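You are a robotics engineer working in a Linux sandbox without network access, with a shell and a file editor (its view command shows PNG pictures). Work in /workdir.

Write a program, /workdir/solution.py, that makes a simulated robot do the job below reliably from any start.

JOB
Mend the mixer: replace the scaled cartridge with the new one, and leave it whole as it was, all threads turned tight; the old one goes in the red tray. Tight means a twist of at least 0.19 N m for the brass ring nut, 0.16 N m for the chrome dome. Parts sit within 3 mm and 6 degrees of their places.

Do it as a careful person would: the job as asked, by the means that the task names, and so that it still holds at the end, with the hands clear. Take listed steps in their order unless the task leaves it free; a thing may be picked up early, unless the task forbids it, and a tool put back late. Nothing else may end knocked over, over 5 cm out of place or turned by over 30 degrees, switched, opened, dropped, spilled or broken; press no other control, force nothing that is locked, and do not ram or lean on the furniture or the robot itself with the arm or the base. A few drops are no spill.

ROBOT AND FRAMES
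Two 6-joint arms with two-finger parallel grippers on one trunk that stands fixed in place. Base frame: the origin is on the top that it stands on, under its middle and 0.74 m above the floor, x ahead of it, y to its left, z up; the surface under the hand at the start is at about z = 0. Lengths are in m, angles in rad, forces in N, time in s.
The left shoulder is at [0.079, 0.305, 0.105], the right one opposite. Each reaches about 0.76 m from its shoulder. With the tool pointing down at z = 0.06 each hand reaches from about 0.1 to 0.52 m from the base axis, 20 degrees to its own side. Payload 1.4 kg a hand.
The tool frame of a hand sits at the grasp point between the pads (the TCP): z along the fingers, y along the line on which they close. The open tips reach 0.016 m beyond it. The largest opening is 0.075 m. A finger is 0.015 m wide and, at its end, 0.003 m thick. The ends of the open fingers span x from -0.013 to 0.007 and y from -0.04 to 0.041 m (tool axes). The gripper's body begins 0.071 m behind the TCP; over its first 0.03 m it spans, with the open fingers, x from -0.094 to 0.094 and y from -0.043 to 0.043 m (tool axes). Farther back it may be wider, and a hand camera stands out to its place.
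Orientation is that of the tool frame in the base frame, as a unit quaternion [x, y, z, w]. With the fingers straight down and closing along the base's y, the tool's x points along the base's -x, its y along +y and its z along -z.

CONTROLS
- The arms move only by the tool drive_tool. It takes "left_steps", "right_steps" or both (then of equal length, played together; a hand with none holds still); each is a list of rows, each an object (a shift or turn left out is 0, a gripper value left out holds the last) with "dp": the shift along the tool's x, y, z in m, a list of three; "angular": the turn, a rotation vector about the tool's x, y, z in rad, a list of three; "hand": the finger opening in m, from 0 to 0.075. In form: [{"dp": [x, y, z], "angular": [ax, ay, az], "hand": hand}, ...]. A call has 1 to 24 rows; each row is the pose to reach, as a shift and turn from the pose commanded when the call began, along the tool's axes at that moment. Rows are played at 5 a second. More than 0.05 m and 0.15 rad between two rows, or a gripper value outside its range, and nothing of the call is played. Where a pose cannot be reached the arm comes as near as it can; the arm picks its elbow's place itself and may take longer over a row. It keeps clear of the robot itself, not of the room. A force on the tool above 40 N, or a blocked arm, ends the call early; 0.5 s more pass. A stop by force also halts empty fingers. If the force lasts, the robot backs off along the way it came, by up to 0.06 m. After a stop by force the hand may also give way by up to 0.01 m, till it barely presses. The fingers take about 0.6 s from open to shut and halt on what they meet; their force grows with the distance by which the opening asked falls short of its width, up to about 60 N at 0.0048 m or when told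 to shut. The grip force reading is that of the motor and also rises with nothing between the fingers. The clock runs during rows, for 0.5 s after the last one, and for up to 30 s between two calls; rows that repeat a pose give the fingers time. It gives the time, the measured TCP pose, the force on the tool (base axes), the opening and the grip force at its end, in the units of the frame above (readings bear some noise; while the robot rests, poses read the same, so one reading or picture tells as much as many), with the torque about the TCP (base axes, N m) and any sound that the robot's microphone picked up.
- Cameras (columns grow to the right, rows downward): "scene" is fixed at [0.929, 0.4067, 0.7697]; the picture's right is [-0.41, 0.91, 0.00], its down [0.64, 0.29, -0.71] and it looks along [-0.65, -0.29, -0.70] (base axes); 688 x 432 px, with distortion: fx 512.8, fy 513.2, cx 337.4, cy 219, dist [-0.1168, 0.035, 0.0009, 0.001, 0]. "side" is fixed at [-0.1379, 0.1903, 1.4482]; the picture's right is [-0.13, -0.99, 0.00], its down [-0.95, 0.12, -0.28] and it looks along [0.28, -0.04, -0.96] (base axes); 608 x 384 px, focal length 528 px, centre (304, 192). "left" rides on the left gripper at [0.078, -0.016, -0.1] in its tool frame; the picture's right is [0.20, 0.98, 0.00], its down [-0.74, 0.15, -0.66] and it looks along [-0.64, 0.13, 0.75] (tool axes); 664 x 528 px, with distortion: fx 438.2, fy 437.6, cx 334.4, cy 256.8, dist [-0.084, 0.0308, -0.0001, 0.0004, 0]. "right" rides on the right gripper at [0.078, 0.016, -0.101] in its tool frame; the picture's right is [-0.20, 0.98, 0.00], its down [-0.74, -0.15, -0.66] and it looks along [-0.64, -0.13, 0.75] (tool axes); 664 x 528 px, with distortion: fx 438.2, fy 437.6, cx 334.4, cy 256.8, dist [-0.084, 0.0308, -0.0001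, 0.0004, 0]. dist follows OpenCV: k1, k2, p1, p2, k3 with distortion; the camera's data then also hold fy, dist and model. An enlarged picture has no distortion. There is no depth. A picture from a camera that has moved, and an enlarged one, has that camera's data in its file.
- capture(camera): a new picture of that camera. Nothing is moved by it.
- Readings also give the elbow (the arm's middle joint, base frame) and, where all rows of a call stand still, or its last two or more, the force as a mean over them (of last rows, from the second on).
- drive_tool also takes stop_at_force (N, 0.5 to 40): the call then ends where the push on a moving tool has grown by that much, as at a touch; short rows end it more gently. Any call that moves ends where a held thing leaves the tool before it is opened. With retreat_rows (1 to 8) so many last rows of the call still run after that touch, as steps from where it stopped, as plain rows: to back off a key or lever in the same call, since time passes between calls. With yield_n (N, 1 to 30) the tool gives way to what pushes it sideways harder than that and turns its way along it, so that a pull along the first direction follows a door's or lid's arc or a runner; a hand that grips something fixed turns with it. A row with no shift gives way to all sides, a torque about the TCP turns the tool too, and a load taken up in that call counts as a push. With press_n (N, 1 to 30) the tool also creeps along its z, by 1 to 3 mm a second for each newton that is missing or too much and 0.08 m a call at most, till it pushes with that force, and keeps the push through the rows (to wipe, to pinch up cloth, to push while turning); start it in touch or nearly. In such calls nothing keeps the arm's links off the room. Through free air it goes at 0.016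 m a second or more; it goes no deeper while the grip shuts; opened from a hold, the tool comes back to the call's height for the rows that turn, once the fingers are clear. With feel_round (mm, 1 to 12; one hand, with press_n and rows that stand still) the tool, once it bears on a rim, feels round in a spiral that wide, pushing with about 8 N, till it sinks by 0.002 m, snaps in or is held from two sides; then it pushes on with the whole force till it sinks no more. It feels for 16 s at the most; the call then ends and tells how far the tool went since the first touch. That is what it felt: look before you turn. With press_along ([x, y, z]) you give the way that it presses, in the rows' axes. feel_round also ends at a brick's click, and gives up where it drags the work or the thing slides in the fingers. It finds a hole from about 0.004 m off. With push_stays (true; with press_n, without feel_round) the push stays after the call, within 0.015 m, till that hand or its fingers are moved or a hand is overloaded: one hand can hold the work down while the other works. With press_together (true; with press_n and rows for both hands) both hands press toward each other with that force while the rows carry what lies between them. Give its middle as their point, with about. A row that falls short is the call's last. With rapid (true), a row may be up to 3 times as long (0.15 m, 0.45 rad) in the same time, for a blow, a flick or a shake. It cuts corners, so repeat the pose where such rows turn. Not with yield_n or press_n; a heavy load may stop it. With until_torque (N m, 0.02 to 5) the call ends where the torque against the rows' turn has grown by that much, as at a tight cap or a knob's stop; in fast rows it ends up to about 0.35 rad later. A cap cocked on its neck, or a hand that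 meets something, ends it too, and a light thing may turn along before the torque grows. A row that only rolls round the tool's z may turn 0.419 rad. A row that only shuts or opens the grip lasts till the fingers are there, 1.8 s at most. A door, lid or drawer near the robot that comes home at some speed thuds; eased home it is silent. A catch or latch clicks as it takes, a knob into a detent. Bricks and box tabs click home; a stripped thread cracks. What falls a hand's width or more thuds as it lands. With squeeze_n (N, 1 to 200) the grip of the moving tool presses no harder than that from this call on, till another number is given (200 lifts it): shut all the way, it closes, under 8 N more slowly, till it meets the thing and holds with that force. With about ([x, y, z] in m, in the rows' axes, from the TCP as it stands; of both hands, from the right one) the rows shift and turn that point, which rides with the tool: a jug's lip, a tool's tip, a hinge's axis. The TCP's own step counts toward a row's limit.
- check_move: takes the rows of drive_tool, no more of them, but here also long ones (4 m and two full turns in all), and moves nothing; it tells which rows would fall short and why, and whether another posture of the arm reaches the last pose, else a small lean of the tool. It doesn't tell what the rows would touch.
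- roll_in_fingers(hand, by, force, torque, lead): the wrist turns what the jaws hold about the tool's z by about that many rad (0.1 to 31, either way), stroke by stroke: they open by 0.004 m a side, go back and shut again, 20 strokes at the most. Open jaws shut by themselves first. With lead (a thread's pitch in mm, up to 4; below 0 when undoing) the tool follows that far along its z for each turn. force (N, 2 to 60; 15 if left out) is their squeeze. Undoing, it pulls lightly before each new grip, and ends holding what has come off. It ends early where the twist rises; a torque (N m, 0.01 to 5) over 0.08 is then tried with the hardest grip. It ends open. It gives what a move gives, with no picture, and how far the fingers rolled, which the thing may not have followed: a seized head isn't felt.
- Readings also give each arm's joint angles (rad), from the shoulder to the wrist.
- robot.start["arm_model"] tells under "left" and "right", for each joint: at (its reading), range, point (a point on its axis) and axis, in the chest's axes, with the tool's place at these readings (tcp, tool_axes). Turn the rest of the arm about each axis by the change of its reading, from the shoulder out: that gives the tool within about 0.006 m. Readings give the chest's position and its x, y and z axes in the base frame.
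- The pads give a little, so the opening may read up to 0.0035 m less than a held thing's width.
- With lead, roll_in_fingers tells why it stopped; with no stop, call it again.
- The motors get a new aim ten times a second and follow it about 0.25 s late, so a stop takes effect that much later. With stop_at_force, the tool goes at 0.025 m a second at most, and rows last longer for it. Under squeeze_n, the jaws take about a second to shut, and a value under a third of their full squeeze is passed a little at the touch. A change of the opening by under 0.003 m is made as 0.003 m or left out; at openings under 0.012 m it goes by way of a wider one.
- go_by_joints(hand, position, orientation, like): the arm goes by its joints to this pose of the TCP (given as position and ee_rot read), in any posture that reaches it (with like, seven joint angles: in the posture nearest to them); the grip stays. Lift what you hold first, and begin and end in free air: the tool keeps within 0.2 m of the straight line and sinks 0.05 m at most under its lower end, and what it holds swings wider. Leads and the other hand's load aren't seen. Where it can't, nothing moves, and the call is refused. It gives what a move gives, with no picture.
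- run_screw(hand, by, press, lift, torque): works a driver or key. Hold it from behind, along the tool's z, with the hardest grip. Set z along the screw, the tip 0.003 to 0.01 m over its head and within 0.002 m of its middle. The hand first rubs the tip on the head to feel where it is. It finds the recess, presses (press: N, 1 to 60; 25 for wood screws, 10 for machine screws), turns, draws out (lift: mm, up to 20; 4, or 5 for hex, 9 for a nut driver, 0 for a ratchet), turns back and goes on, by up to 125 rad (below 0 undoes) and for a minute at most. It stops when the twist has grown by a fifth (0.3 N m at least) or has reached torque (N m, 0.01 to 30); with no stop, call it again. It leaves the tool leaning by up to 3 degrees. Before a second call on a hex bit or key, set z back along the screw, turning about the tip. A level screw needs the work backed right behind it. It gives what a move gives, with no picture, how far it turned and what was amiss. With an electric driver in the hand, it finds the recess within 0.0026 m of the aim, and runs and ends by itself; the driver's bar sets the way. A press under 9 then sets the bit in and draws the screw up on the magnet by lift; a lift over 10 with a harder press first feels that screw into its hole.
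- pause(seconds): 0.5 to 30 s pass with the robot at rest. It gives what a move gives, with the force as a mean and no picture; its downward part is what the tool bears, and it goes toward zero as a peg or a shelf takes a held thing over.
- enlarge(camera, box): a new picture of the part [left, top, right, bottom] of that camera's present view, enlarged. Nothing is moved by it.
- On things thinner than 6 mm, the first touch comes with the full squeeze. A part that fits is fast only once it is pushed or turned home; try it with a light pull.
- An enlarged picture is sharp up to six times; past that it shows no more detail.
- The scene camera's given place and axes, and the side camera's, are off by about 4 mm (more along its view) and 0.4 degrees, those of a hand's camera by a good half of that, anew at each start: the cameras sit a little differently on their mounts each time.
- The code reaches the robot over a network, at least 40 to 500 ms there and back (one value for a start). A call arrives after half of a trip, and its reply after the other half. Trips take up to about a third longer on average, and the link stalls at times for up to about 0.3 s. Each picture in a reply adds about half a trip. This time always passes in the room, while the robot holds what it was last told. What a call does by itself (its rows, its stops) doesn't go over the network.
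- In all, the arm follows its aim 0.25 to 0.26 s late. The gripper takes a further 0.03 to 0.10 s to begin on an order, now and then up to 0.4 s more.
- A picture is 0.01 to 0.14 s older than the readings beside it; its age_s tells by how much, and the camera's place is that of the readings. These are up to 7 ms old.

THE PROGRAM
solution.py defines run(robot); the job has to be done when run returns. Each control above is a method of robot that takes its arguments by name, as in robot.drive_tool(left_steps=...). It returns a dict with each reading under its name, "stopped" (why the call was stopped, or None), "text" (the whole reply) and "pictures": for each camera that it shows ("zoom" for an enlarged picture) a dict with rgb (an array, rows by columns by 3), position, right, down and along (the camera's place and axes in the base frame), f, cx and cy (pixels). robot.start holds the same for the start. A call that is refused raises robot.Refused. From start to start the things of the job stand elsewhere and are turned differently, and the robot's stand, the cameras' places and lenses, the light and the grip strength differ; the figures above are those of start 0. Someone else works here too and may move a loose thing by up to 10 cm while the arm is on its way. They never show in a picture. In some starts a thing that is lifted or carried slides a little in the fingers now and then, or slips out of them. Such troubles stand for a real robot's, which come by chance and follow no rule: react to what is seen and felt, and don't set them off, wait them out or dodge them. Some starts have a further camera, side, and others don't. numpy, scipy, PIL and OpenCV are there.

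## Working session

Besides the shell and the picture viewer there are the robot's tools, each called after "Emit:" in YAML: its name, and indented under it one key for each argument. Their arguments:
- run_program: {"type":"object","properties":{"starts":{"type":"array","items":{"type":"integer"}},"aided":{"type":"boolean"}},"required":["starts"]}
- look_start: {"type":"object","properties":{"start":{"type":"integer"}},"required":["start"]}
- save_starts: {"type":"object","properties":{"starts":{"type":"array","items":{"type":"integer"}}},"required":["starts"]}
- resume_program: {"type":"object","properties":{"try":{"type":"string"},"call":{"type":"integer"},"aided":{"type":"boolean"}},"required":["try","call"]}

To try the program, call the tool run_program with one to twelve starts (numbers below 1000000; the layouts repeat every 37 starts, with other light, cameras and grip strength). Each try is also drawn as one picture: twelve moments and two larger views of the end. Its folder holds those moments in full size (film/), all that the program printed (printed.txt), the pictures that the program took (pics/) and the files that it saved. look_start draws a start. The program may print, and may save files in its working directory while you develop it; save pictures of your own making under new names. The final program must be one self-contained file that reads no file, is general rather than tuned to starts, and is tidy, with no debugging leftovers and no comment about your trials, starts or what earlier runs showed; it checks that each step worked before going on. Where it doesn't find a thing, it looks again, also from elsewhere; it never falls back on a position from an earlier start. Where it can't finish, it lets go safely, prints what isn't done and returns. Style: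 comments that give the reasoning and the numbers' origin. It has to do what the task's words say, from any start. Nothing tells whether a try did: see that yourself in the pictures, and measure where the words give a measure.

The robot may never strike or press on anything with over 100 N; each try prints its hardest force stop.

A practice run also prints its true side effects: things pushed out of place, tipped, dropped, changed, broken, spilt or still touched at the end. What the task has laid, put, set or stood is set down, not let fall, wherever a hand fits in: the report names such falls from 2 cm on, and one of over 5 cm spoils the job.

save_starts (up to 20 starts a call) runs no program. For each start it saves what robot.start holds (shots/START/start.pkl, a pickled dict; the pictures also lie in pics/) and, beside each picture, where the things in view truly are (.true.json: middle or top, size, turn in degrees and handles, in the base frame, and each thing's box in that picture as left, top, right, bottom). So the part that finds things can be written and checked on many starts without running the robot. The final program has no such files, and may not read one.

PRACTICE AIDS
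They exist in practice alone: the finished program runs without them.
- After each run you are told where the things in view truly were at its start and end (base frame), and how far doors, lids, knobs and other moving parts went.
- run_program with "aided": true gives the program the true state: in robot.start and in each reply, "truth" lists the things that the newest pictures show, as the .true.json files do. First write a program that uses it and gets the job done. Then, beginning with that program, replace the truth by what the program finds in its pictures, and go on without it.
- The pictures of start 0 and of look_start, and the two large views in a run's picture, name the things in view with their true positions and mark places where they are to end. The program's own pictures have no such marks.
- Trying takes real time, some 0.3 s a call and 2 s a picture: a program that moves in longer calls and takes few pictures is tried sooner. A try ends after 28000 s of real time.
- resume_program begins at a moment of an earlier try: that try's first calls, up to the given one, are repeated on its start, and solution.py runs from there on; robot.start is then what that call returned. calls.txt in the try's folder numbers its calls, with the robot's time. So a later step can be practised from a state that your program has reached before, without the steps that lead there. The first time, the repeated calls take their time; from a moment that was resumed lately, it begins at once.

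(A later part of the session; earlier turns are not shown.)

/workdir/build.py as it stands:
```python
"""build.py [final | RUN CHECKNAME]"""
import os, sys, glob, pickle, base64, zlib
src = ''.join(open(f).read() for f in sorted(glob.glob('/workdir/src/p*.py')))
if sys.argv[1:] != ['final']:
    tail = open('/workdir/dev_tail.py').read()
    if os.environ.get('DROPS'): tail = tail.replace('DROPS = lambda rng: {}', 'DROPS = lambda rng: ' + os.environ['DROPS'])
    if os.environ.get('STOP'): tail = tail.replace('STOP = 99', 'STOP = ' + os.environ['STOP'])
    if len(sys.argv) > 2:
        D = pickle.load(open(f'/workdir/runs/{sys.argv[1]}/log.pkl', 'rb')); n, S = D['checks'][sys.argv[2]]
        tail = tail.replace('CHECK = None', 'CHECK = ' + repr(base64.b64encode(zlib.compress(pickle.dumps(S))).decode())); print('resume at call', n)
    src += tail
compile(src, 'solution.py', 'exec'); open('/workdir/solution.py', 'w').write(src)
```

View /workdir/m.png

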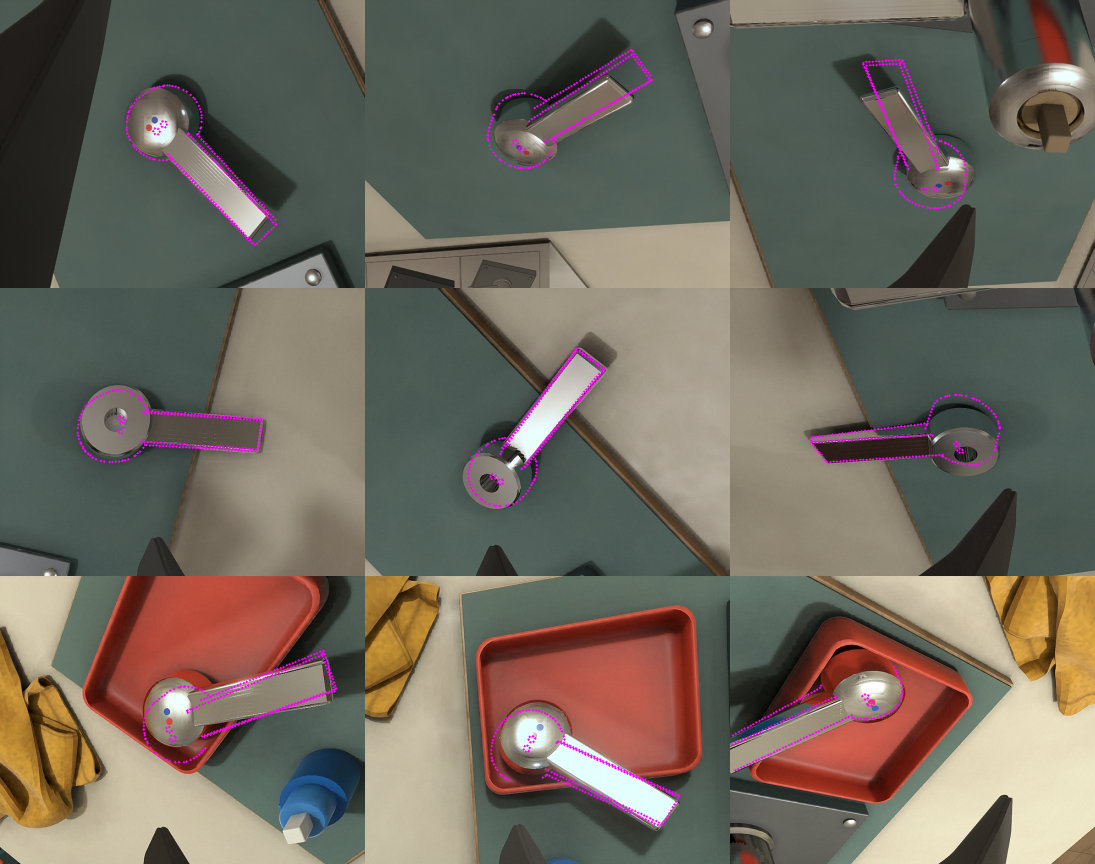

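View /workdir/start0/pics/000_scene.png

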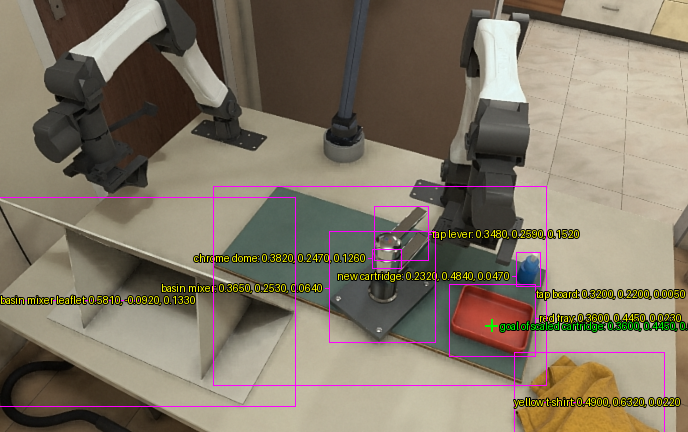

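```bash
cd /workdir && wc -l src/*.py dev_tail.py build.py && cat src/p1_base.py
```

```text
   680 src/p1_base.py
    54 src/p2_views.py
   177 src/p3_calib.py
   195 src/p4_parts.py
   453 src/p5_bench.py
   719 src/p6_job.py
   169 dev_tail.py
    12 build.py
  2459 total
"""Mend the mixer: swap its scaled cartridge for the new one and put it together again.

The left hand does all the work, guided by its own camera.  The joint readings are some
degrees off, so the arm is first calibrated against the board and the mixer's base plate.
After that each part is measured in a picture right before it is gripped, and once more in
the fingers before it is fitted.  Lengths are in m, angles in rad, unless said otherwise.
"""
import copy
import math
from functools import cached_property, lru_cache
from itertools import islice

import cv2
import numpy as np
from scipy.spatial import ConvexHull
from scipy.spatial.transform import Rotation

MM = 1e-3
UP = np.array([0.0, 0.0, 1.0])


class GiveUp(Exception):
    """The job cannot go on."""


class Mishap(Exception):
    """A step went wrong, but may be tried again."""


# ---------------------------------------------------------------------------- geometry

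def unit(v):
    v = np.asarray(v, float)
    return v / (np.linalg.norm(v, axis=-1, keepdims=True) + 1e-12)


def wrap(angle, period=2 * math.pi):
    return (angle + period / 2) % period - period / 2


def turn(vector):
    """Rotation matrix of a rotation vector."""
    return cv2.Rodrigues(np.asarray(vector, float))[0]


def rotvec(matrix):
    return Rotation.from_matrix(matrix).as_rotvec()


def heading(yaw):
    return np.array([math.cos(yaw), math.sin(yaw), 0.0])


def gap(a, b):
    """Distance between two points, seen from above."""
    return math.hypot(a[0] - b[0], a[1] - b[1])


class Pose:
    """A rigid placement: position p and rotation matrix R."""

    def __init__(self, p=(0, 0, 0), R=None):
        self.p = np.array(p, float)
        self.R = np.eye(3) if R is None else np.array(R, float)

    def __matmul__(self, other):
        return Pose(self.p + self.R @ other.p, self.R @ other.R)

    def __call__(self, points):
        return np.asarray(points, float) @ self.R.T + self.p

    def inv(self):
        return Pose(-self.R.T @ self.p, self.R.T)

    def shifted(self, by):
        return Pose(self.p + by, self.R)

    def raised(self, by):
        return self.shifted(by * UP)

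    def turned(self, vector, about=None):
        """Turned by a rotation vector about a point (its own origin if none is given)."""
        about = self.p if about is None else about
        R = turn(vector)
        return Pose(about + R @ (self.p - about), R @ self.R)

    def toward(self, other, share):
        return Pose(self.p + share * (other.p - self.p),
                    turn(share * rotvec(other.R @ self.R.T)) @ self.R)

    def offset(self, other):
        """Distance and angle to another pose."""
        return np.linalg.norm(other.p - self.p), np.linalg.norm(rotvec(other.R @ self.R.T))

    @property
    def yaw(self):
        return math.atan2(self.R[1, 0], self.R[0, 0])

    @property
    def tilt(self):
        return math.acos(np.clip(self.R[2, 2], -1, 1))


def standing(p, yaw=0.0):
    return Pose(p, turn(yaw * UP))


def pointing_down(p, yaw, lean=0.0):
    """Tool pose with the fingers down, leaning toward `yaw`, the way its camera then looks."""
    return Pose(p, turn(yaw * UP) @ turn([0, -lean, 0]) @ np.diag([-1.0, 1.0, -1.0]))


def box(x, y, z):
    """Corners of the box with these ranges."""
    return np.array([(a, b, c) for a in x for b in y for c in z], float)


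def grid(*ranges):
    """All combinations of the values in these ranges, one a row."""
    return np.stack(np.meshgrid(*ranges, indexing='ij'), -1).reshape(-1, len(ranges))


def lathe(*profile, sides=48):
    """Points of a body of revolution, from (radius, height) pairs."""
    angles = np.arange(sides) * 2 * math.pi / sides
    return np.array([(r * math.cos(a), r * math.sin(a), z) for r, z in profile for a in angles])


def along_lines(corners, step, closed=False):
    """Points spaced along a chain of straight lines, and their tangents."""
    corners = np.array(corners, float)
    points, tangents = [], []
    for a, b in zip(corners, np.roll(corners, -1, 0) if closed else corners[1:]):
        count = math.ceil(np.linalg.norm(b - a) / step)
        points.append(a + np.outer((np.arange(count) + 0.5) / count, b - a))
        tangents.append(np.tile((b - a) / count, (count, 1)))
    return np.concatenate(points), np.concatenate(tangents)


class Solid:
    """Convex hull of some points, for tests of what hides or touches what."""

    def __init__(self, points):
        self.hull = ConvexHull(points)
        planes = np.unique(np.round(self.hull.equations, 5), axis=0)
        self.normals, self.levels = planes[:, :3], planes[:, 3]

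    def edges(self):
        """Each edge's two ends, and the normals of the two faces that meet in it."""
        hull = self.hull
        for face, neighbours in enumerate(hull.neighbors):
            for k, other in enumerate(neighbours):
                normals = hull.equations[[face, other], :3]
                if other > face and normals[0] @ normals[1] < 0.9999:
                    yield hull.points[np.delete(hull.simplices[face], k)], normals

    def distance(self, points):
        """A lower bound of each point's distance; negative inside."""
        return (points @ self.normals.T + self.levels).max(1)

    def span(self, eye, points, grown=0.0):
        """Where each line of sight enters and leaves the solid, grown by that much all round."""
        outside = self.normals @ eye + self.levels - grown
        rate = (points - eye) @ self.normals.T
        with np.errstate(divide='ignore', invalid='ignore'):
            crossing = -outside / rate
        return (np.where(rate < 0, crossing, 0.0).max(1, initial=0.0),
                np.where(rate >= 0, crossing, 1.0).min(1, initial=1.0))

    def hides(self, eye, points, grown=0.0):
        return np.less(*self.span(eye, points, grown))


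class Shape:
    """A rigid thing made of convex solids, with rings marked on it and maybe a bore.  Given in mm."""

    def __init__(self, *solids, rings=(), bore=None):
        self.solids = [Solid(np.array(points) * MM) for points in solids]
        self.bore = None if bore is None else Solid(bore * MM)
        self.rings = [np.array(ring) * MM for ring in rings]
        self.corners = np.concatenate([s.hull.points[s.hull.vertices] for s in self.solids])
        self.bounds = Solid(box(*zip(self.corners.min(0), self.corners.max(0))))

    @cached_property
    def edges(self):
        """Short pieces of all edges: middle, vector, and the normals to both sides."""
        lines = [(*along_lines(ends, 1.5 * MM), normals)
                 for solid in self.solids for ends, normals in solid.edges()]
        lines += [(*along_lines(ring, 1.5 * MM, True), np.array([UP, UP])) for ring in self.rings]
        return (np.concatenate([points for points, _, _ in lines]),
                np.concatenate([vectors for _, vectors, _ in lines]),
                np.concatenate([np.tile(normals, (len(points), 1, 1)) for points, _, normals in lines]))

    @cached_property
    def probes(self):
        """Points some 6 mm apart along the edges, for tests of clearance."""
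        points = np.r_[self.corners, self.edges[0]]
        return points[np.unique(np.round(points / (6 * MM)), axis=0, return_index=True)[1]]

    def hides(self, eye, points, grown=0.0):
        hidden = self.bounds.hides(eye, points, grown)
        hidden[hidden] = np.any([solid.hides(eye, points[hidden], grown) for solid in self.solids], 0)
        return hidden

    def distance(self, points, most=0.05):
        """How near the nearest of the points comes, if nearer than `most`."""
        near = self.bounds.distance(points) < most
        return min(solid.distance(points[near]).min(initial=most) for solid in self.solids)

    def outline(self, eye):
        """The pieces that show as edges from there: silhouettes, sharp creases and rings."""
        points, vectors, normals = self.edges
        facing = np.einsum('nik,nk->ni', normals, eye - points) > 0
        bend = (normals[:, 0] * normals[:, 1]).sum(1)
        shown = (facing[:, 0] != facing[:, 1]) | (facing[:, 0] & (bend < 0.8)) | (bend == 1)
        points, vectors = points[shown], vectors[shown]
        enter, leave = np.stack([solid.span(eye, points, -0.15 * MM) for solid in self.solids], 1)
        hidden = enter < leave
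        if self.bore:
            hollow = self.bore.span(eye, points, 0.15 * MM)
            hidden &= (enter < hollow[0]) | (leave > hollow[1])
        return points[~hidden.any(0)], vectors[~hidden.any(0)]


# ---------------------------------------------------------------------------- the arm

TIP = 16.5 * MM     # how far the finger tips reach past the TCP
OPEN = 0.075

# One finger, in mm and tool axes, y counted outward from its pad.  Traced in the hand
# camera's pictures: the outer front edge, and the pad's tip and slanting back edge.
FINGER_OUTER = np.array([(6.4, 3.4, 13.1), (6.8, 7.7, -12.8), (6.9, 23.2, -50.2)]) * MM
FINGER_INNER = np.array([(6.2, 0.0, 13.8), (-7.1, 0.0, 13.9), (-50.0, 2.2, -36.5)]) * MM


@lru_cache(maxsize=None)
def hand_shape(opening_mm, with_camera=False):
    """Fingers, their brackets, the gripper's plate and motor, and the camera on its stalk.

    In mm and tool axes, as traced in enlarged side views of the hand.
    """
    waist = [(7, 0, -13), (7, 7.7, -13), (-30, 0, -13), (-30, 7.7, -13)]
    end = waist + box((-7, 6.5), (0, 3.4), (14,)).tolist()
    root = waist + box((-62, 7), (1, 23), (-50,)).tolist()
    bracket = box((-92, 8), (0, 24), (-72, -48))
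    solids = [(np.array(piece) + [0, opening_mm / 2, 0]) * [1, side, 1]
              for side in (-1, 1) for piece in (end, root, bracket)]
    solids += [box((-94, 14), (-45, 45), (-84, -66)), box((-92, -12), (-32, 32), (-160, -84))]
    if with_camera:
        solids.append(np.r_[box((-12,), (-3, 3), (-113, -107)), box((74, 98), (-29, -5), (-122, -98))])
    return Shape(*solids)


# The arm's foot is a post on a plate, about its first joint; the controller sees their hull.
FOOT_HULL = Solid(np.r_[box((-36, 36), (-100, 100), (0, 5)), lathe((33, 62), sides=16)] * MM)


class Kinematics:
    """Forward and inverse kinematics of the six moving joints, from the robot's arm model."""

    def __init__(self, start, side):
        model = start['arm_model'][side]
        chest = Pose(start['chest position'], np.array(start['chest axes']).T)
        self.moving = [i for i, (low, high) in enumerate(model['range']) if high > low]
        self.home = np.array(model['at'])[self.moving]
        self.limits = np.array(model['range'])[self.moving]
        self.points = chest(np.array(model['point'])[self.moving])
        self.axes = unit(np.array(model['axis'])[self.moving] @ chest.R.T)
        self.tool = chest @ Pose(model['tcp'], turn(rotvec(np.array(model['tool_axes']).T)))

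    def forward(self, q):
        """Tool pose, and a point and the direction of each joint's axis."""
        R, shift = np.eye(3), np.zeros(3)
        points, axes = np.empty((6, 3)), np.empty((6, 3))
        for i in range(6):
            points[i], axes[i] = R @ self.points[i] + shift, R @ self.axes[i]
            R = R @ turn(self.axes[i] * (q[i] - self.home[i]))
            shift = points[i] - R @ self.points[i]
        return Pose(shift, R) @ self.tool, points, axes

    def inverse(self, goal, seed):
        """Joint angles near the seed that give this pose, limits aside; None if there are none."""
        q = np.array(seed, float)
        for _ in range(30):
            pose, points, axes = self.forward(q)
            error = np.r_[goal.p - pose.p, rotvec(goal.R @ pose.R.T)]
            if np.abs(error).max() < 1e-5:
                return q
            jacobian = np.r_[np.cross(axes, pose.p - points).T, axes.T]
            step = np.linalg.solve(jacobian.T @ jacobian + 1e-6 * np.eye(6), jacobian.T @ error)
            q += step * min(1.0, 0.5 / np.abs(step).max())
        return None

    def room(self, q):
        """How far each joint is from its nearer limit."""
        return np.minimum(q - self.limits[:, 0], self.limits[:, 1] - q)

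    def weight(self, q):
        """Gravity torque on each joint.  Rough link masses (kg) do: the sag per N m is fitted."""
        pose, at, axes = self.forward(q)
        centres = np.array([(at[1] + at[2]) / 2, (at[2] + at[3]) / 2, (at[3] + at[4]) / 2,
                            at[5], pose([-0.045, 0, -0.09])])
        loads = np.outer([1.4, 1.0, 0.5, 0.4, 0.8], -9.81 * UP)
        moments = np.cross(centres[None] - at[:, None], loads[None])
        return (np.einsum('jk,jlk->jl', axes, moments) * np.triu(np.ones((6, 5)), -1)).sum(1)


class Arm:
    """One arm, moved in true poses: each is turned into readings through the error model.

    The model (`errors`) holds each joint's offset, sag per N m and play, a shift and turn of
    the hand on the wrist, the height and tilt of the arm's foot, and a stretch of the space.
    """
    OFFSET, SAG, PLAY = slice(0, 6), slice(6, 12), slice(12, 18)
    HAND_SHIFT, HAND_TURN, FOOT, STRETCH = slice(18, 21), slice(21, 24), slice(24, 27), slice(27, 36)
    PITCH = 3           # the wrist joint that limits how high the hand can point straight down
    SPARE = 0.08        # kept from each joint's limit: the controller keeps 0.035, friction takes 0.03
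    ROW = 0.04, 0.13    # longest row used, a little under the 0.05 m and 0.15 rad allowed

    def __init__(self, robot, side):
        self.robot, self.side = robot, side
        self.kin = Kinematics(robot.start, side)
        self.errors = np.zeros(36)
        self.given_mount = self.kin.tool.inv() @ camera_pose(robot.start['pictures'][side])
        self.mount, self.white = self.given_mount, np.ones(3)
        self.heard = ''
        self.take(robot.start)
        self.aim = self.read        # the pose that the next rows count from

    def locate(self, read, angles):
        q = self.kin.inverse(read, angles)
        self.read, self.q = read, angles if q is None else q

    def take(self, reply):
        side = self.side
        axes = Rotation.from_quat(reply[side + '_ee_rot']).as_matrix()
        self.locate(Pose(reply[side + '_position'], axes),
                    np.array(reply[side + '_joint angles'])[self.kin.moving])
        self.width = reply[side + '_width']
        self.force = np.array(reply.get(side + '_mean force', reply[side + '_ft_force']))
        self.torque = np.array(reply[side + '_wrist_torque'])
        self.stopped = reply.get('stopped') or ('out of reach' in reply.get('text', '') and 'out of reach')
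        self.heard += str(reply.get('heard') or '')

    def frames(self):
        """The foot's and the hand's errors as poses, and the stretch as a matrix."""
        height, roll, pitch = self.errors[self.FOOT]
        return (Pose(height * UP, turn([roll, pitch, 0])),
< truncated lines 359-383 >
...)]

    @property
    def pose(self):
        """Where the tool truly is."""
        return self.pose_at(self.q)

    @property
    def goal(self):
        """Where the tool is told to be; it differs from `pose` while the hand presses."""
        return self.pose_at(self.kin.inverse(self.aim, self.q))

    def joints_for(self, pose, seed=None):
        """Readings at which the tool truly has this pose, limits aside."""
        foot, hand, stretch = self.frames()
        pose = Pose(self.kin.tool.p + np.linalg.solve(stretch, pose.p - self.kin.tool.p), pose.R)
        bent = self.kin.inverse(foot.inv() @ pose @ hand.inv(),
                                self.kin.home if seed is None else seed)
        if bent is None:
            return None
        return bent - self.bend(bent - self.bend(bent - self.errors[self.OFFSET]))

    def room(self, pose):
        """How far the joints stay from their limits at this pose; below 0 it is out of reach."""
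        q = self.joints_for(pose)
        return -1.0 if q is None else self.kin.room(q).min()

    def clearance(self, q, tool, hand):
        """How far the hand keeps from the arm's own foot, shoulder and upper arm (70 mm thick).

        The calibration leaves the foot's place open, but the TCP reads within a few mm of it.
        """
        read, at, _ = self.kin.forward(q)
        points = Pose(read.p, tool.R)(hand.probes)
        rods = np.r_[np.linspace(at[0], at[1], 4), np.linspace(at[1], at[2], 14)]
        return min(np.linalg.norm(points[:, None] - rods, axis=2).min() - 35 * MM,
                   FOOT_HULL.distance(points - at[0] * [1, 1, 0]).min() + 5 * MM)

    def allows(self, *poses):
        """Whether the controller would take the tool from where it is through these poses."""
        rows = [self.row(self.kin.forward(self.joints_for(pose))[0]) for pose in poses]
        return 'fall short' not in self.robot.check_move(**{self.side + '_steps': rows})['text']

    def bearing(self, point):
        """Direction from the shoulder to a point."""
        away = point - self.kin.points[0]
        return math.atan2(away[1], away[0])

    def leaned(self, pose):
        """The pose, leaned outward about the TCP just as far as the wrist needs."""
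        across = np.cross(heading(self.bearing(pose.p)), UP)
        q = None
        for _ in range(12):
            q = self.joints_for(pose, q)
            short = 0.1 if q is None else self.SPARE - self.kin.room(q)[self.PITCH]
            if short < 0.002:
                break
            pose = pose.turned(across * min(0.6 * short, 0.15))
        return pose

    def row(self, read):
        """The row that takes the tool to a pose, given as it would read."""
        step = self.aim.inv() @ read
        return {'dp': step.p.tolist(), 'angular': rotvec(step.R).tolist()}

    def play(self, joints, **options):
        """Drive through these readings, one row each; False if the robot stopped on the way."""
        if any(q is None or self.kin.room(q).min() < -0.005 for q in joints):
            raise Mishap('a move is out of reach')
        poses = [self.kin.forward(q)[0] for q in joints]
        for first in range(0, len(poses), 24):
            rows = [self.row(pose) for pose in poses[first:first + 24]]
            try:
                self.take(self.robot.drive_tool(**{self.side + '_steps': rows}, **options))
            except self.robot.Refused as refusal:
                raise Mishap(f'a move was refused: {refusal}') from refusal
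            self.aim = self.read if self.stopped else poses[first:first + 24][-1]
            if self.stopped:
                return False
        return True

    def follow(self, path, pace=ROW, rest=1, **options):
        """Drive along path(0..1), a curve of true poses, in rows no longer than `pace`."""
        probes = [path(share) for share in np.linspace(0, 1, 9)]
        longest = np.max([a.offset(b) for a, b in zip(probes, probes[1:])], axis=0)
        count = max(1, math.ceil(8 * (longest / pace).max() - 0.01))
        joints = [self.q]
        for i in range(count):
            joints.append(self.joints_for(path((i + 1) / count), joints[-1]))
        return self.play(joints[1:] + joints[-1:] * rest, **options)

    def push(self, goal, step=2 * MM, rest=2, **options):
        """A slow straight move that may end in contact; the soft joints then do the pressing."""
        start = self.goal
        return self.follow(lambda share: start.toward(goal, share), (step, 0.03), rest, **options)

    def press(self, goal, give, stage=3 * MM):
        """Push toward a goal in stages, till the tool lags by `give`; returns how far it is short.

        The force reading holds too much friction to stop on, but the lag tells: 1 mm is 3 N.
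        """
        start, self.heard = self.goal, ''
        way, count = unit(goal.p - start.p), max(1, math.ceil(start.offset(goal)[0] / stage))
        for i in range(count):
            went = self.push(start.toward(goal, (i + 1) / count), rest=1)
            if not went or (self.goal.p - self.pose.p) @ way > give or 'snap' in self.heard:
                break
        return (goal.p - self.pose.p) @ way

    def ease(self):
        """Stop pushing or pulling, so that the hand stays put when the fingers open."""
        self.push(self.pose, rest=1)

    def arrived(self, unhindered):
        """After a move through free air, count on from the measured pose, so errors don't add."""
        if not unhindered:
            raise Mishap(f'a move ended early: {self.stopped}')
        self.aim = self.read

    def move(self, goal, step=0.03, **options):
        """A straight move through free air, leaning where the wrist needs it."""
        start, goal = self.goal, self.leaned(goal)
        self.arrived(self.follow(lambda share: self.leaned(start.toward(goal, share)),
                                 (step, 0.1), **options))

    def settle(self, goal, within=0.6 * MM):
        """Move to a pose and make up for the joints' friction, which leaves the tool short."""
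        goal = self.leaned(goal)
        for _ in range(4):
            self.move(goal, step=0.01)
            distance, angle = self.pose.offset(goal)
            if distance < within and angle < 0.012:
                break

    def swing(self, q):
        """Go to a posture by the joints, the fingers lifted so as not to dip on the way."""
        start = self.kin.inverse(self.aim, self.q)
        floor = min(self.pose.p[2], self.pose_at(q).p[2], 0.23) - 2 * MM
        for lift in np.arange(0, 1, 0.1):
            def path(share):
                bow = np.eye(6)[self.PITCH] * lift * math.sin(math.pi * share)
                return self.pose_at(start + share * (q - start) - bow)
            if all(path(share).p[2] > floor for share in np.linspace(0, 1, 13)):
                break
        self.arrived(self.follow(path, (0.035, 0.12), rest=2))

    def fingers(self, width, squeeze=200):
        """Open or shut the fingers where the hand is; returns the opening reached."""
        rows = [{'hand': float(width)}] * 4
        self.take(self.robot.drive_tool(**{self.side + '_steps': rows}, squeeze_n=squeeze))
        if self.stopped:
            self.aim = self.read
        return self.width

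    def look(self, at=None, radius=0.0):
        """A picture from the hand camera: all of it, or enlarged round a ball at that place."""
        if at is None:
            picture = self.robot.capture(camera=self.side)['pictures'][self.side]
        else:
            reply = self.robot.enlarge(camera=self.side, box=self.window(at, radius))
            picture = reply['pictures']['zoom']
        # The arm may have crept on since its last reading; the picture's own pose tells.
        self.locate(camera_pose(picture) @ self.given_mount.inv(), self.q)
        return View(picture, self)

    def window(self, at, radius):
        lens = self.robot.start['pictures'][self.side]
        size = np.array(lens['rgb'].shape[1::-1])
        x, y, depth = (self.pose @ self.mount).inv()(at)
        depth = max(depth, 0.05)
        half = np.clip(lens['f'] * radius / depth / size[1], 0.1, 0.5) * size
        middle = np.array([lens['cx'], lens['cy']]) + lens['f'] * np.array([x, y]) / depth
        middle = np.clip(middle, half, size - half)
        return [int(round(v)) for v in np.r_[middle - half, middle + half]]


# ---------------------------------------------------------------------------- pictures

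def camera_pose(picture):
    axes = np.array([picture['right'], picture['down'], picture['along']]).T
    return Pose(picture['position'], turn(rotvec(axes)))


class View:
    """A picture from the hand camera, with the state of the arm that took it."""

    def __init__(self, picture, arm):
        self.rgb = np.asarray(picture['rgb'])
        self.size = np.array(self.rgb.shape[1::-1])
        self.focal = np.array([picture['f'], picture.get('fy', picture['f'])], float)
        self.centre = np.array([picture['cx'], picture['cy']], float)
        self.distortion = np.array(picture.get('dist', np.zeros(5)), float)
        self.arm, self.q, self.width = arm, arm.q, arm.width
        self.tool, self.slack = arm.pose, np.zeros(6)
        self.hand = hand_shape(round(arm.width / MM))

    @property
    def camera(self):
        return self.tool @ self.arm.mount

    def smooth(self, sigma=0.8):
        return cv2.GaussianBlur((self.rgb / self.arm.white).astype(np.float32), (0, 0), sigma)

    @cached_property
    def off_green(self):
        """Zero on the board, lit or shaded (red 0.8, blue 0.98 of green); higher elsewhere."""
        return self.smooth() @ np.float32([1.25, -2.0, 1.02])

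    @cached_property
    def tones(self):
        """The picture on a scale on which shaded edges count nearly as much as lit ones."""
        return np.log(self.smooth() + 25)

    @cached_property
    def grain(self):
        """At each pixel the edge's direction, as cosine and sine of twice its angle.

        The length is near 1 on any clear edge, so strong edges don't outvote faint ones.
        """
        gx, gy = (cv2.Sobel(self.tones, -1, dx, 1 - dx, scale=1 / 8) for dx in (1, 0))
        xx, yy, xy = (gx * gx).sum(2), (gy * gy).sum(2), (gx * gy).sum(2)
        return np.dstack([xx - yy, 2 * xy]) / (xx + yy + np.float32(0.04 ** 2))[..., None]

    @cached_property
    def busy(self):
        """How dense the edges are round each pixel, from 0 on a plain surface up to 1."""
        return cv2.GaussianBlur((np.linalg.norm(self.grain, axis=2) > 0.6).astype(np.float32), (0, 0), 6)

    @cached_property
    def colours(self):
        """Masks by hue.  As log(G/R), log(B/G) the board measures 0.23, -0.02, the table 0, 0,
        the plate 0.08, 0.08, the tray -0.8, -0.1, a cartridge 0.7, 0.5 and brass -0.2, -0.5."""
        red, green, blue = np.log(self.smooth(1.5) + 4).transpose(2, 0, 1)
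        a, b = green - red, blue - green
        masks = {'green': (a - b > 0.13) & (a > 0.11) & (a < 0.38) & (b < 0.1) & (b > -0.18),
                 'red': (a < -0.4) & (b > 0.5 * a),
                 'blue': (a > 0.25) & (b > 0.22),
                 'brass': (a < -0.03) & (a > -0.5) & (b < -0.25)}
        return {name: cv2.medianBlur(mask.astype(np.uint8), 5) for name, mask in masks.items()}

    def project(self, points):
        local = self.camera.inv()(points)
        flat = local[..., :2] / np.maximum(local[..., 2:], 1e-3)
        x, y = flat[..., 0], flat[..., 1]
        k1, k2, p1, p2 = self.distortion[:4]
        r2 = np.minimum(x * x + y * y, 2.0)
        radial = 1 + k1 * r2 + k2 * r2 * r2
        bent = np.stack([x * radial + 2 * p1 * x * y + p2 * (r2 + 2 * x * x),
                         y * radial + 2 * p2 * x * y + p1 * (r2 + 2 * y * y)], -1)
        return self.centre + self.focal * bent

    def rays(self, pixels):
        matrix = np.diag([*self.focal, 1.0])
        matrix[:2, 2] = self.centre
        flat = cv2.undistortPoints(np.asarray(pixels, float).reshape(-1, 1, 2), matrix,
                                   self.distortion).reshape(-1, 2)
        return np.c_[flat, np.ones(len(flat))] @ self.camera.R.T

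    def on_level(self, pixels, z):
        rays, eye = self.rays(pixels), self.camera.p
        return eye + rays * ((z - eye[2]) / np.minimum(rays[:, 2], -0.05))[:, None]

    def sample(self, image, pixels):
        """Interpolated values of an image at any array of pixels."""
        flat = pixels.reshape(-1, 2).astype(np.float32)
        padded = np.r_[flat, np.zeros((512 - len(flat) % 512, 2), np.float32)]
        values = cv2.remap(image, padded.reshape(-1, 512, 2), None, cv2.INTER_LINEAR,
                           borderMode=cv2.BORDER_REPLICATE)
        return values.reshape(-1, *image.shape[2:])[:len(flat)].reshape(
            pixels.shape[:-1] + image.shape[2:])

    def framed(self, pixels, margin=3):
        return ((pixels > margin) & (pixels < self.size - 1 - margin)).all(-1)

    def sees(self, points, margin=3, clear=1.5 * MM):
        """Which points are in the picture, and not behind the hand itself."""
        seen = self.framed(self.project(points), margin) & (self.camera.inv()(points)[:, 2] > 0.03)
        return seen & ~self.hand.hides(self.arm.mount.p, self.tool.inv()(points), clear)

    def across(self, points, tangents):
        """Pixels of edge points, and the edges' unit normals in the picture."""
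        pixels = self.project(points)
        along = unit(self.project(points + 0.2 * MM * unit(tangents)) - pixels)
        return pixels, np.stack([along[..., 1], -along[..., 0]], -1)

    def slopes(self, points, normals):
        """How far each pixel moves along its normal, per m that its point moves."""
        moved = self.project(points[:, None] + 0.1 * MM * np.eye(3))
        return np.einsum('nik,nk->ni', moved - self.project(points)[:, None], normals) / (0.1 * MM)

    def profiles(self, image, pixels, normals, reach, breadth=2):
        """The image's rise per pixel across each edge, at steps of half a pixel."""
        steps = np.arange(-reach - 1, reach + 1.01, 0.5)
        along = np.stack([-normals[:, 1], normals[:, 0]], -1)
        grid = (pixels[:, None, None] + steps[:, None, None] * normals[:, None, None]
                + np.arange(-breadth, breadth + 1)[:, None] * along[:, None, None])
        values = self.sample(image, grid).mean(2)
        return steps[1:-1], values[:, 2:] - values[:, :-2]


def best_peaks(steps, rises, merit):
    """For each profile the peak of highest merit: its place, to a part of a pixel, and height."""
    peaks = (rises[:, 1:-1] >= rises[:, 2:]) & (rises[:, 1:-1] >= rises[:, :-2])
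    index = np.argmax(peaks * merit[:, 1:-1], 1) + 1
    rows = np.arange(len(index))
    before, top, after = (rises[rows, index + i] for i in (-1, 0, 1))
    between = (steps[1] - steps[0]) / 2 * np.clip((before - after) / np.minimum(before - 2 * top + after, -1e-6), -1, 1)
    return steps[index] + between, top * peaks[rows, index - 1]
```

```bash
cd /workdir && cat src/p4_parts.py
```

```text
# ---------------------------------------------------------------------------- the parts

# Outlines in mm as measured in the hand camera's pictures.  Each part's origin is at the bottom
# of its axis; the spout and the lever's handle point along +x, the cartridge's rib along +y.
CARTRIDGE_BODY = [lathe((16.3, 0), (17.5, 1.2), (17.5, 35.5)), lathe((12, 35.5), (12, 54.5), (10.8, 57))]
STEM = box((-4.5, 4.5), (-4.5, 4.5), (57, 73))
HANDLE = np.concatenate([np.r_[box((x,), (-10.3, 10.3), (under, top - 1.5)), box((x,), (-9.2, 9.2), (top,))]
                         for x, under, top in ((15, 14, 24.2), (93.5, 28, 31.5))])
SOLIDS = {
    'mixer': [box((-80, 80), (-60, 60), (10, 22.7)), lathe((27.4, 22.7), (27.4, 27.8)),
              lathe((23, 27.8), (23, 118)),
              np.r_[box((15,), (-14.4, 14.4), (42, 67.6)), box((114.4,), (-14.4, 14.4), (75, 86.6))]],
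    'cartridge': [*CARTRIDGE_BODY, STEM],
    'nut': [lathe((18.3, 0), (19.5, 0.8), (19.5, 6)), lathe((17.6, 6), (17.6, 18))],
    'dome': [lathe((23, 0), (23, 12.3), (19, 15.2), (13.4, 16.5))],
    'lever': [lathe((21, 0), (22.4, 2), (22.5, 20), (21.2, 22.2), (16.4, 24.5), (5, 26.4)), HANDLE],
}
RINGS = {'mixer': [lathe((20, 118))], 'cartridge': [], 'nut': [lathe((13.2, 0)), lathe((12.5, 18))],
         'dome': [lathe((20.8, 0)), lathe((13.4, 16.5))],
         'lever': [lathe((6.5, 0)), *[lathe((2, 26.5), sides=16) + [0, y, 0] for y in (-3.2, 3.2)]]}
BORES = {'nut': lathe((13.2, -1), (12.5, 19)), 'dome': lathe((20.8, -1), (20.8, 11), (13.4, 16.6))}
# Height of each part's bottom above the table when it is home in the mixer.
SEATS = {'mixer': 0.0, 'cartridge': 76.5, 'nut': 112.0, 'dome': 118.0, 'lever': 136.0}
TRAY_SIZE, TRAY_FLOOR, TRAY_RIM = (0.13, 0.10), 14 * MM, 35 * MM

ROUND_CARTRIDGE = Shape(*CARTRIDGE_BODY, lathe((5.3, 57), (5.3, 73), sides=24))
TRAY = Shape(*[box((s * 62, s * 65), (-50, 50), (10, 35)) for s in (-1, 1)],
             *[box((-65, 65), (s * 47, s * 50), (10, 35)) for s in (-1, 1)])
TRAY_HULL = Solid(TRAY.corners)


@lru_cache(maxsize=None)
def assembly(*kinds):
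    """The shape of some parts as they sit together; the first of them gives the origin."""
    def placed(table):
        return [points + (SEATS[kind] - SEATS[kinds[0]]) * UP for kind in kinds for points in table[kind]]
    return Shape(*placed(SOLIDS), rings=placed(RINGS), bore=BORES.get(kinds[0]))


class Thing:
    """A shape at a place."""

    def __init__(self, name, shape, pose=None):
        self.name, self.shape, self.pose = name, shape, pose

    def hides(self, eye, points, grown=0.0):
        local = self.pose.inv()
        return self.shape.hides(local(eye), local(points), grown)

    def distance(self, other):
        """Clearance to another thing, or 0.05 m if it is at least that."""
        relative = self.pose.inv() @ other.pose
        return min(self.shape.distance(relative(other.shape.probes)),
                   other.shape.distance(relative.inv()(self.shape.probes)))

    @property
    def heights(self):
        z = self.pose(self.shape.corners)[:, 2]
        return z.min(), z.max()


# ---------------------------------------------------------------------------- measuring parts

def expected_edges(view, shape, pose, others, spacing):
    """Points about `spacing` pixels apart on the edges that the shape would show there."""
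    eye = view.camera.p
    points, vectors = shape.outline(pose.inv()(eye))
    points, vectors = pose(points), vectors @ pose.R.T
    lengths = np.linalg.norm(view.project(points + vectors / 2) - view.project(points - vectors / 2), axis=1)
    reached = np.cumsum(lengths * view.framed(view.project(points)))
    marks = np.arange(spacing / 2, reached.max(initial=0), spacing)
    piece = np.searchsorted(reached, marks)
    vectors = vectors[piece]
    points = points[piece] + vectors * (0.5 - (reached[piece] - marks) / lengths[piece])[:, None]
    shown = view.sees(points, 5, 0.5 * MM)
    for other in others:
        shown &= ~other.hides(eye, points, -0.3 * MM)
    return points[shown], vectors[shown]


def doubled(normals):
    """Directions in the form in which `View.grain` holds them."""
    return np.c_[normals[:, 0] ** 2 - normals[:, 1] ** 2, 2 * normals[:, 0] * normals[:, 1]]


def agreement(view, field, points, tangents, shifts):
    """For each shift of the points: how many lie on edges that run their way (less those across)."""
    pixels = view.project(points + shifts[:, None])
    way = doubled(view.across(points, tangents)[1])
    return ((view.sample(field, pixels) * way).sum(2) * view.framed(pixels)).sum(1)


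def scan(views, shape, poses, shifts, step, others=()):
    """Try every pose with every shift; for each pose its score and best shift, best first."""
    scores, counts = np.zeros((len(poses), len(shifts))), np.zeros(len(poses))
    for view in views:
        per_m = view.focal[0] / np.linalg.norm(poses[0].p - view.camera.p)
        field = cv2.GaussianBlur(view.grain, (0, 0), max(0.4 * step * per_m, 0.5))
        for i, pose in enumerate(poses):
            points, tangents = expected_edges(view, shape, pose, others, 3 * MM * per_m)
            scores[i] += agreement(view, field, points, tangents, shifts)
            counts[i] += len(points)
    scores /= counts[:, None] + 10
    return sorted(((row.max(), pose.shifted(shifts[row.argmax()])) for row, pose in zip(scores, poses)),
                  key=lambda entry: -entry[0])


def sweep(views, shape, poses, middle, reach, rise, step=3 * MM):
    """Like `scan`, for very many poses round one middle, shifted that far aside and in height.

    Seen from afar a shift only moves the outline across the picture, so many shifts look alike.
    """
    steps = np.arange(-round(reach / step), round(reach / step) + 1) * step
    shifts, looks = grid(steps, steps, steps[np.abs(steps) < rise + step / 2]), []
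    for view in views:
        per_m = view.focal[0] / np.linalg.norm(middle - view.camera.p)
        moves = (view.project(middle + shifts) - view.project(middle)) / (0.7 * step * per_m)
        moves, which = np.unique(np.round(moves), axis=0, return_inverse=True)
        field = cv2.GaussianBlur(view.grain, (0, 0), 0.4 * step * per_m)
        field[[0, -1]] = field[:, [0, -1]] = 0
        looks.append((view, per_m, field, moves * 0.7 * step * per_m, which.ravel()))
    found = []
    for pose in poses:
        scores, count = np.zeros(len(shifts)), 0
        for view, per_m, field, moves, which in looks:
            points, tangents = expected_edges(view, shape, pose, (), 4 * MM * per_m)
            pixels, normals = view.across(points, tangents)
            scores += np.einsum('snk,nk->s', view.sample(field, pixels + moves[:, None]), doubled(normals))[which]
            count += len(points)
        # Where the pictures leave the height open, the least change of it wins.
        scores = scores / (count + 30) - 0.02 * np.abs(shifts[:, 2]) / rise
        found.append((scores.max(), pose.shifted(shifts[scores.argmax()])))
    return sorted(found, key=lambda entry: -entry[0])


def level_shifts(reach, step):
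    steps = np.arange(-round(reach / step), round(reach / step) + 1) * step
    return grid(steps, steps, [0.0])


def level_freedom(shift, rise, yaw):
    """The ways in which a resting thing's pose is unsure, as `refine` takes them."""
    return np.diag([shift, shift, rise, 0.003, 0.003, yaw])


def refine(views, shape, pose, freedom, others=(), reaches=(2.5 * MM, 1.5 * MM, 0.8 * MM, 0.8 * MM)):
    """Pull a pose onto the nearest edges in the pictures (Gauss-Newton, robustly weighted).

    Each row of `freedom` is one way in which it may move: a shift and turn of one standard
    deviation.  Returns the pose, and the share of its edges that the pictures bear out.
    """
    moved = np.zeros(len(freedom))
    for reach in reaches:
        rows, misses, scales, tried = [], [], [], 0
        for view in views:
            per_m = view.focal[0] / np.linalg.norm(pose.p - view.camera.p)
            points, tangents = expected_edges(view, shape, pose, others, max(3, 0.8 * MM * per_m))
            pixels, normals = view.across(points, tangents)
            span = max(2, round(reach * per_m))
            steps, rises = view.profiles(view.tones, pixels, normals, span)
            rises = np.linalg.norm(rises, axis=2)
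            offsets, heights = best_peaks(steps, rises, np.sqrt(rises) * np.exp(-(steps / span) ** 2))
            found = heights > 0.025
            slopes = view.slopes(points, normals)
            rows.append(np.c_[slopes, np.cross(points - pose.p, slopes)][found] @ freedom.T)
            misses.append(offsets[found])
            scales.append(np.full(found.sum(), max(0.6, span / 5)))
            tried += len(points)
        rows, misses, scales = map(np.concatenate, (rows, misses, scales))
        step = np.zeros(len(freedom))
        for widen in (3, 2, 1, 1):
            weighted = rows.T * robust_weights(misses - rows @ step, widen * scales) / 4
            step = np.linalg.solve(weighted @ rows + np.eye(len(step)), weighted @ misses - moved)
        twist, moved = step @ freedom, moved + step
        pose = pose.turned(twist[3:]).shifted(twist[:3])
    return pose, np.sum(np.abs(misses - rows @ step) < 1.5 * scales) / (tried + 20)


def match(views, shape, pose, others):
    """Fit a rough pose to pictures from several sides; returns it, and how well the edges agree.

    The calibration leaves such pictures some mm apart, so each is first slid onto the outline.
    """
    slid = [copy.copy(view) for view in views]
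    for reach, step in np.array([(5, 1.2), (3, 0.8), (2.5, 0.5), (1, 0.35)]) * MM:
        fits = [scan([view], shape, [pose], level_shifts(reach, step) @ view.camera.R.T, step, others)[0]
                for view in slid]
        for view, (_, own) in zip(slid, fits):
            view.tool = view.tool.shifted(pose.p - own.p)
        if reach > 1 * MM:
            pose = refine(slid, shape, pose, np.diag([3 * MM] * 3 + [0.12] * 3), others, [2.5 * step] * 2)[0]
    middle = np.mean([view.tool.p - moved.tool.p for view, moved in zip(views, slid)], 0)
    return pose.shifted(middle), np.mean([score for score, _ in fits])
```

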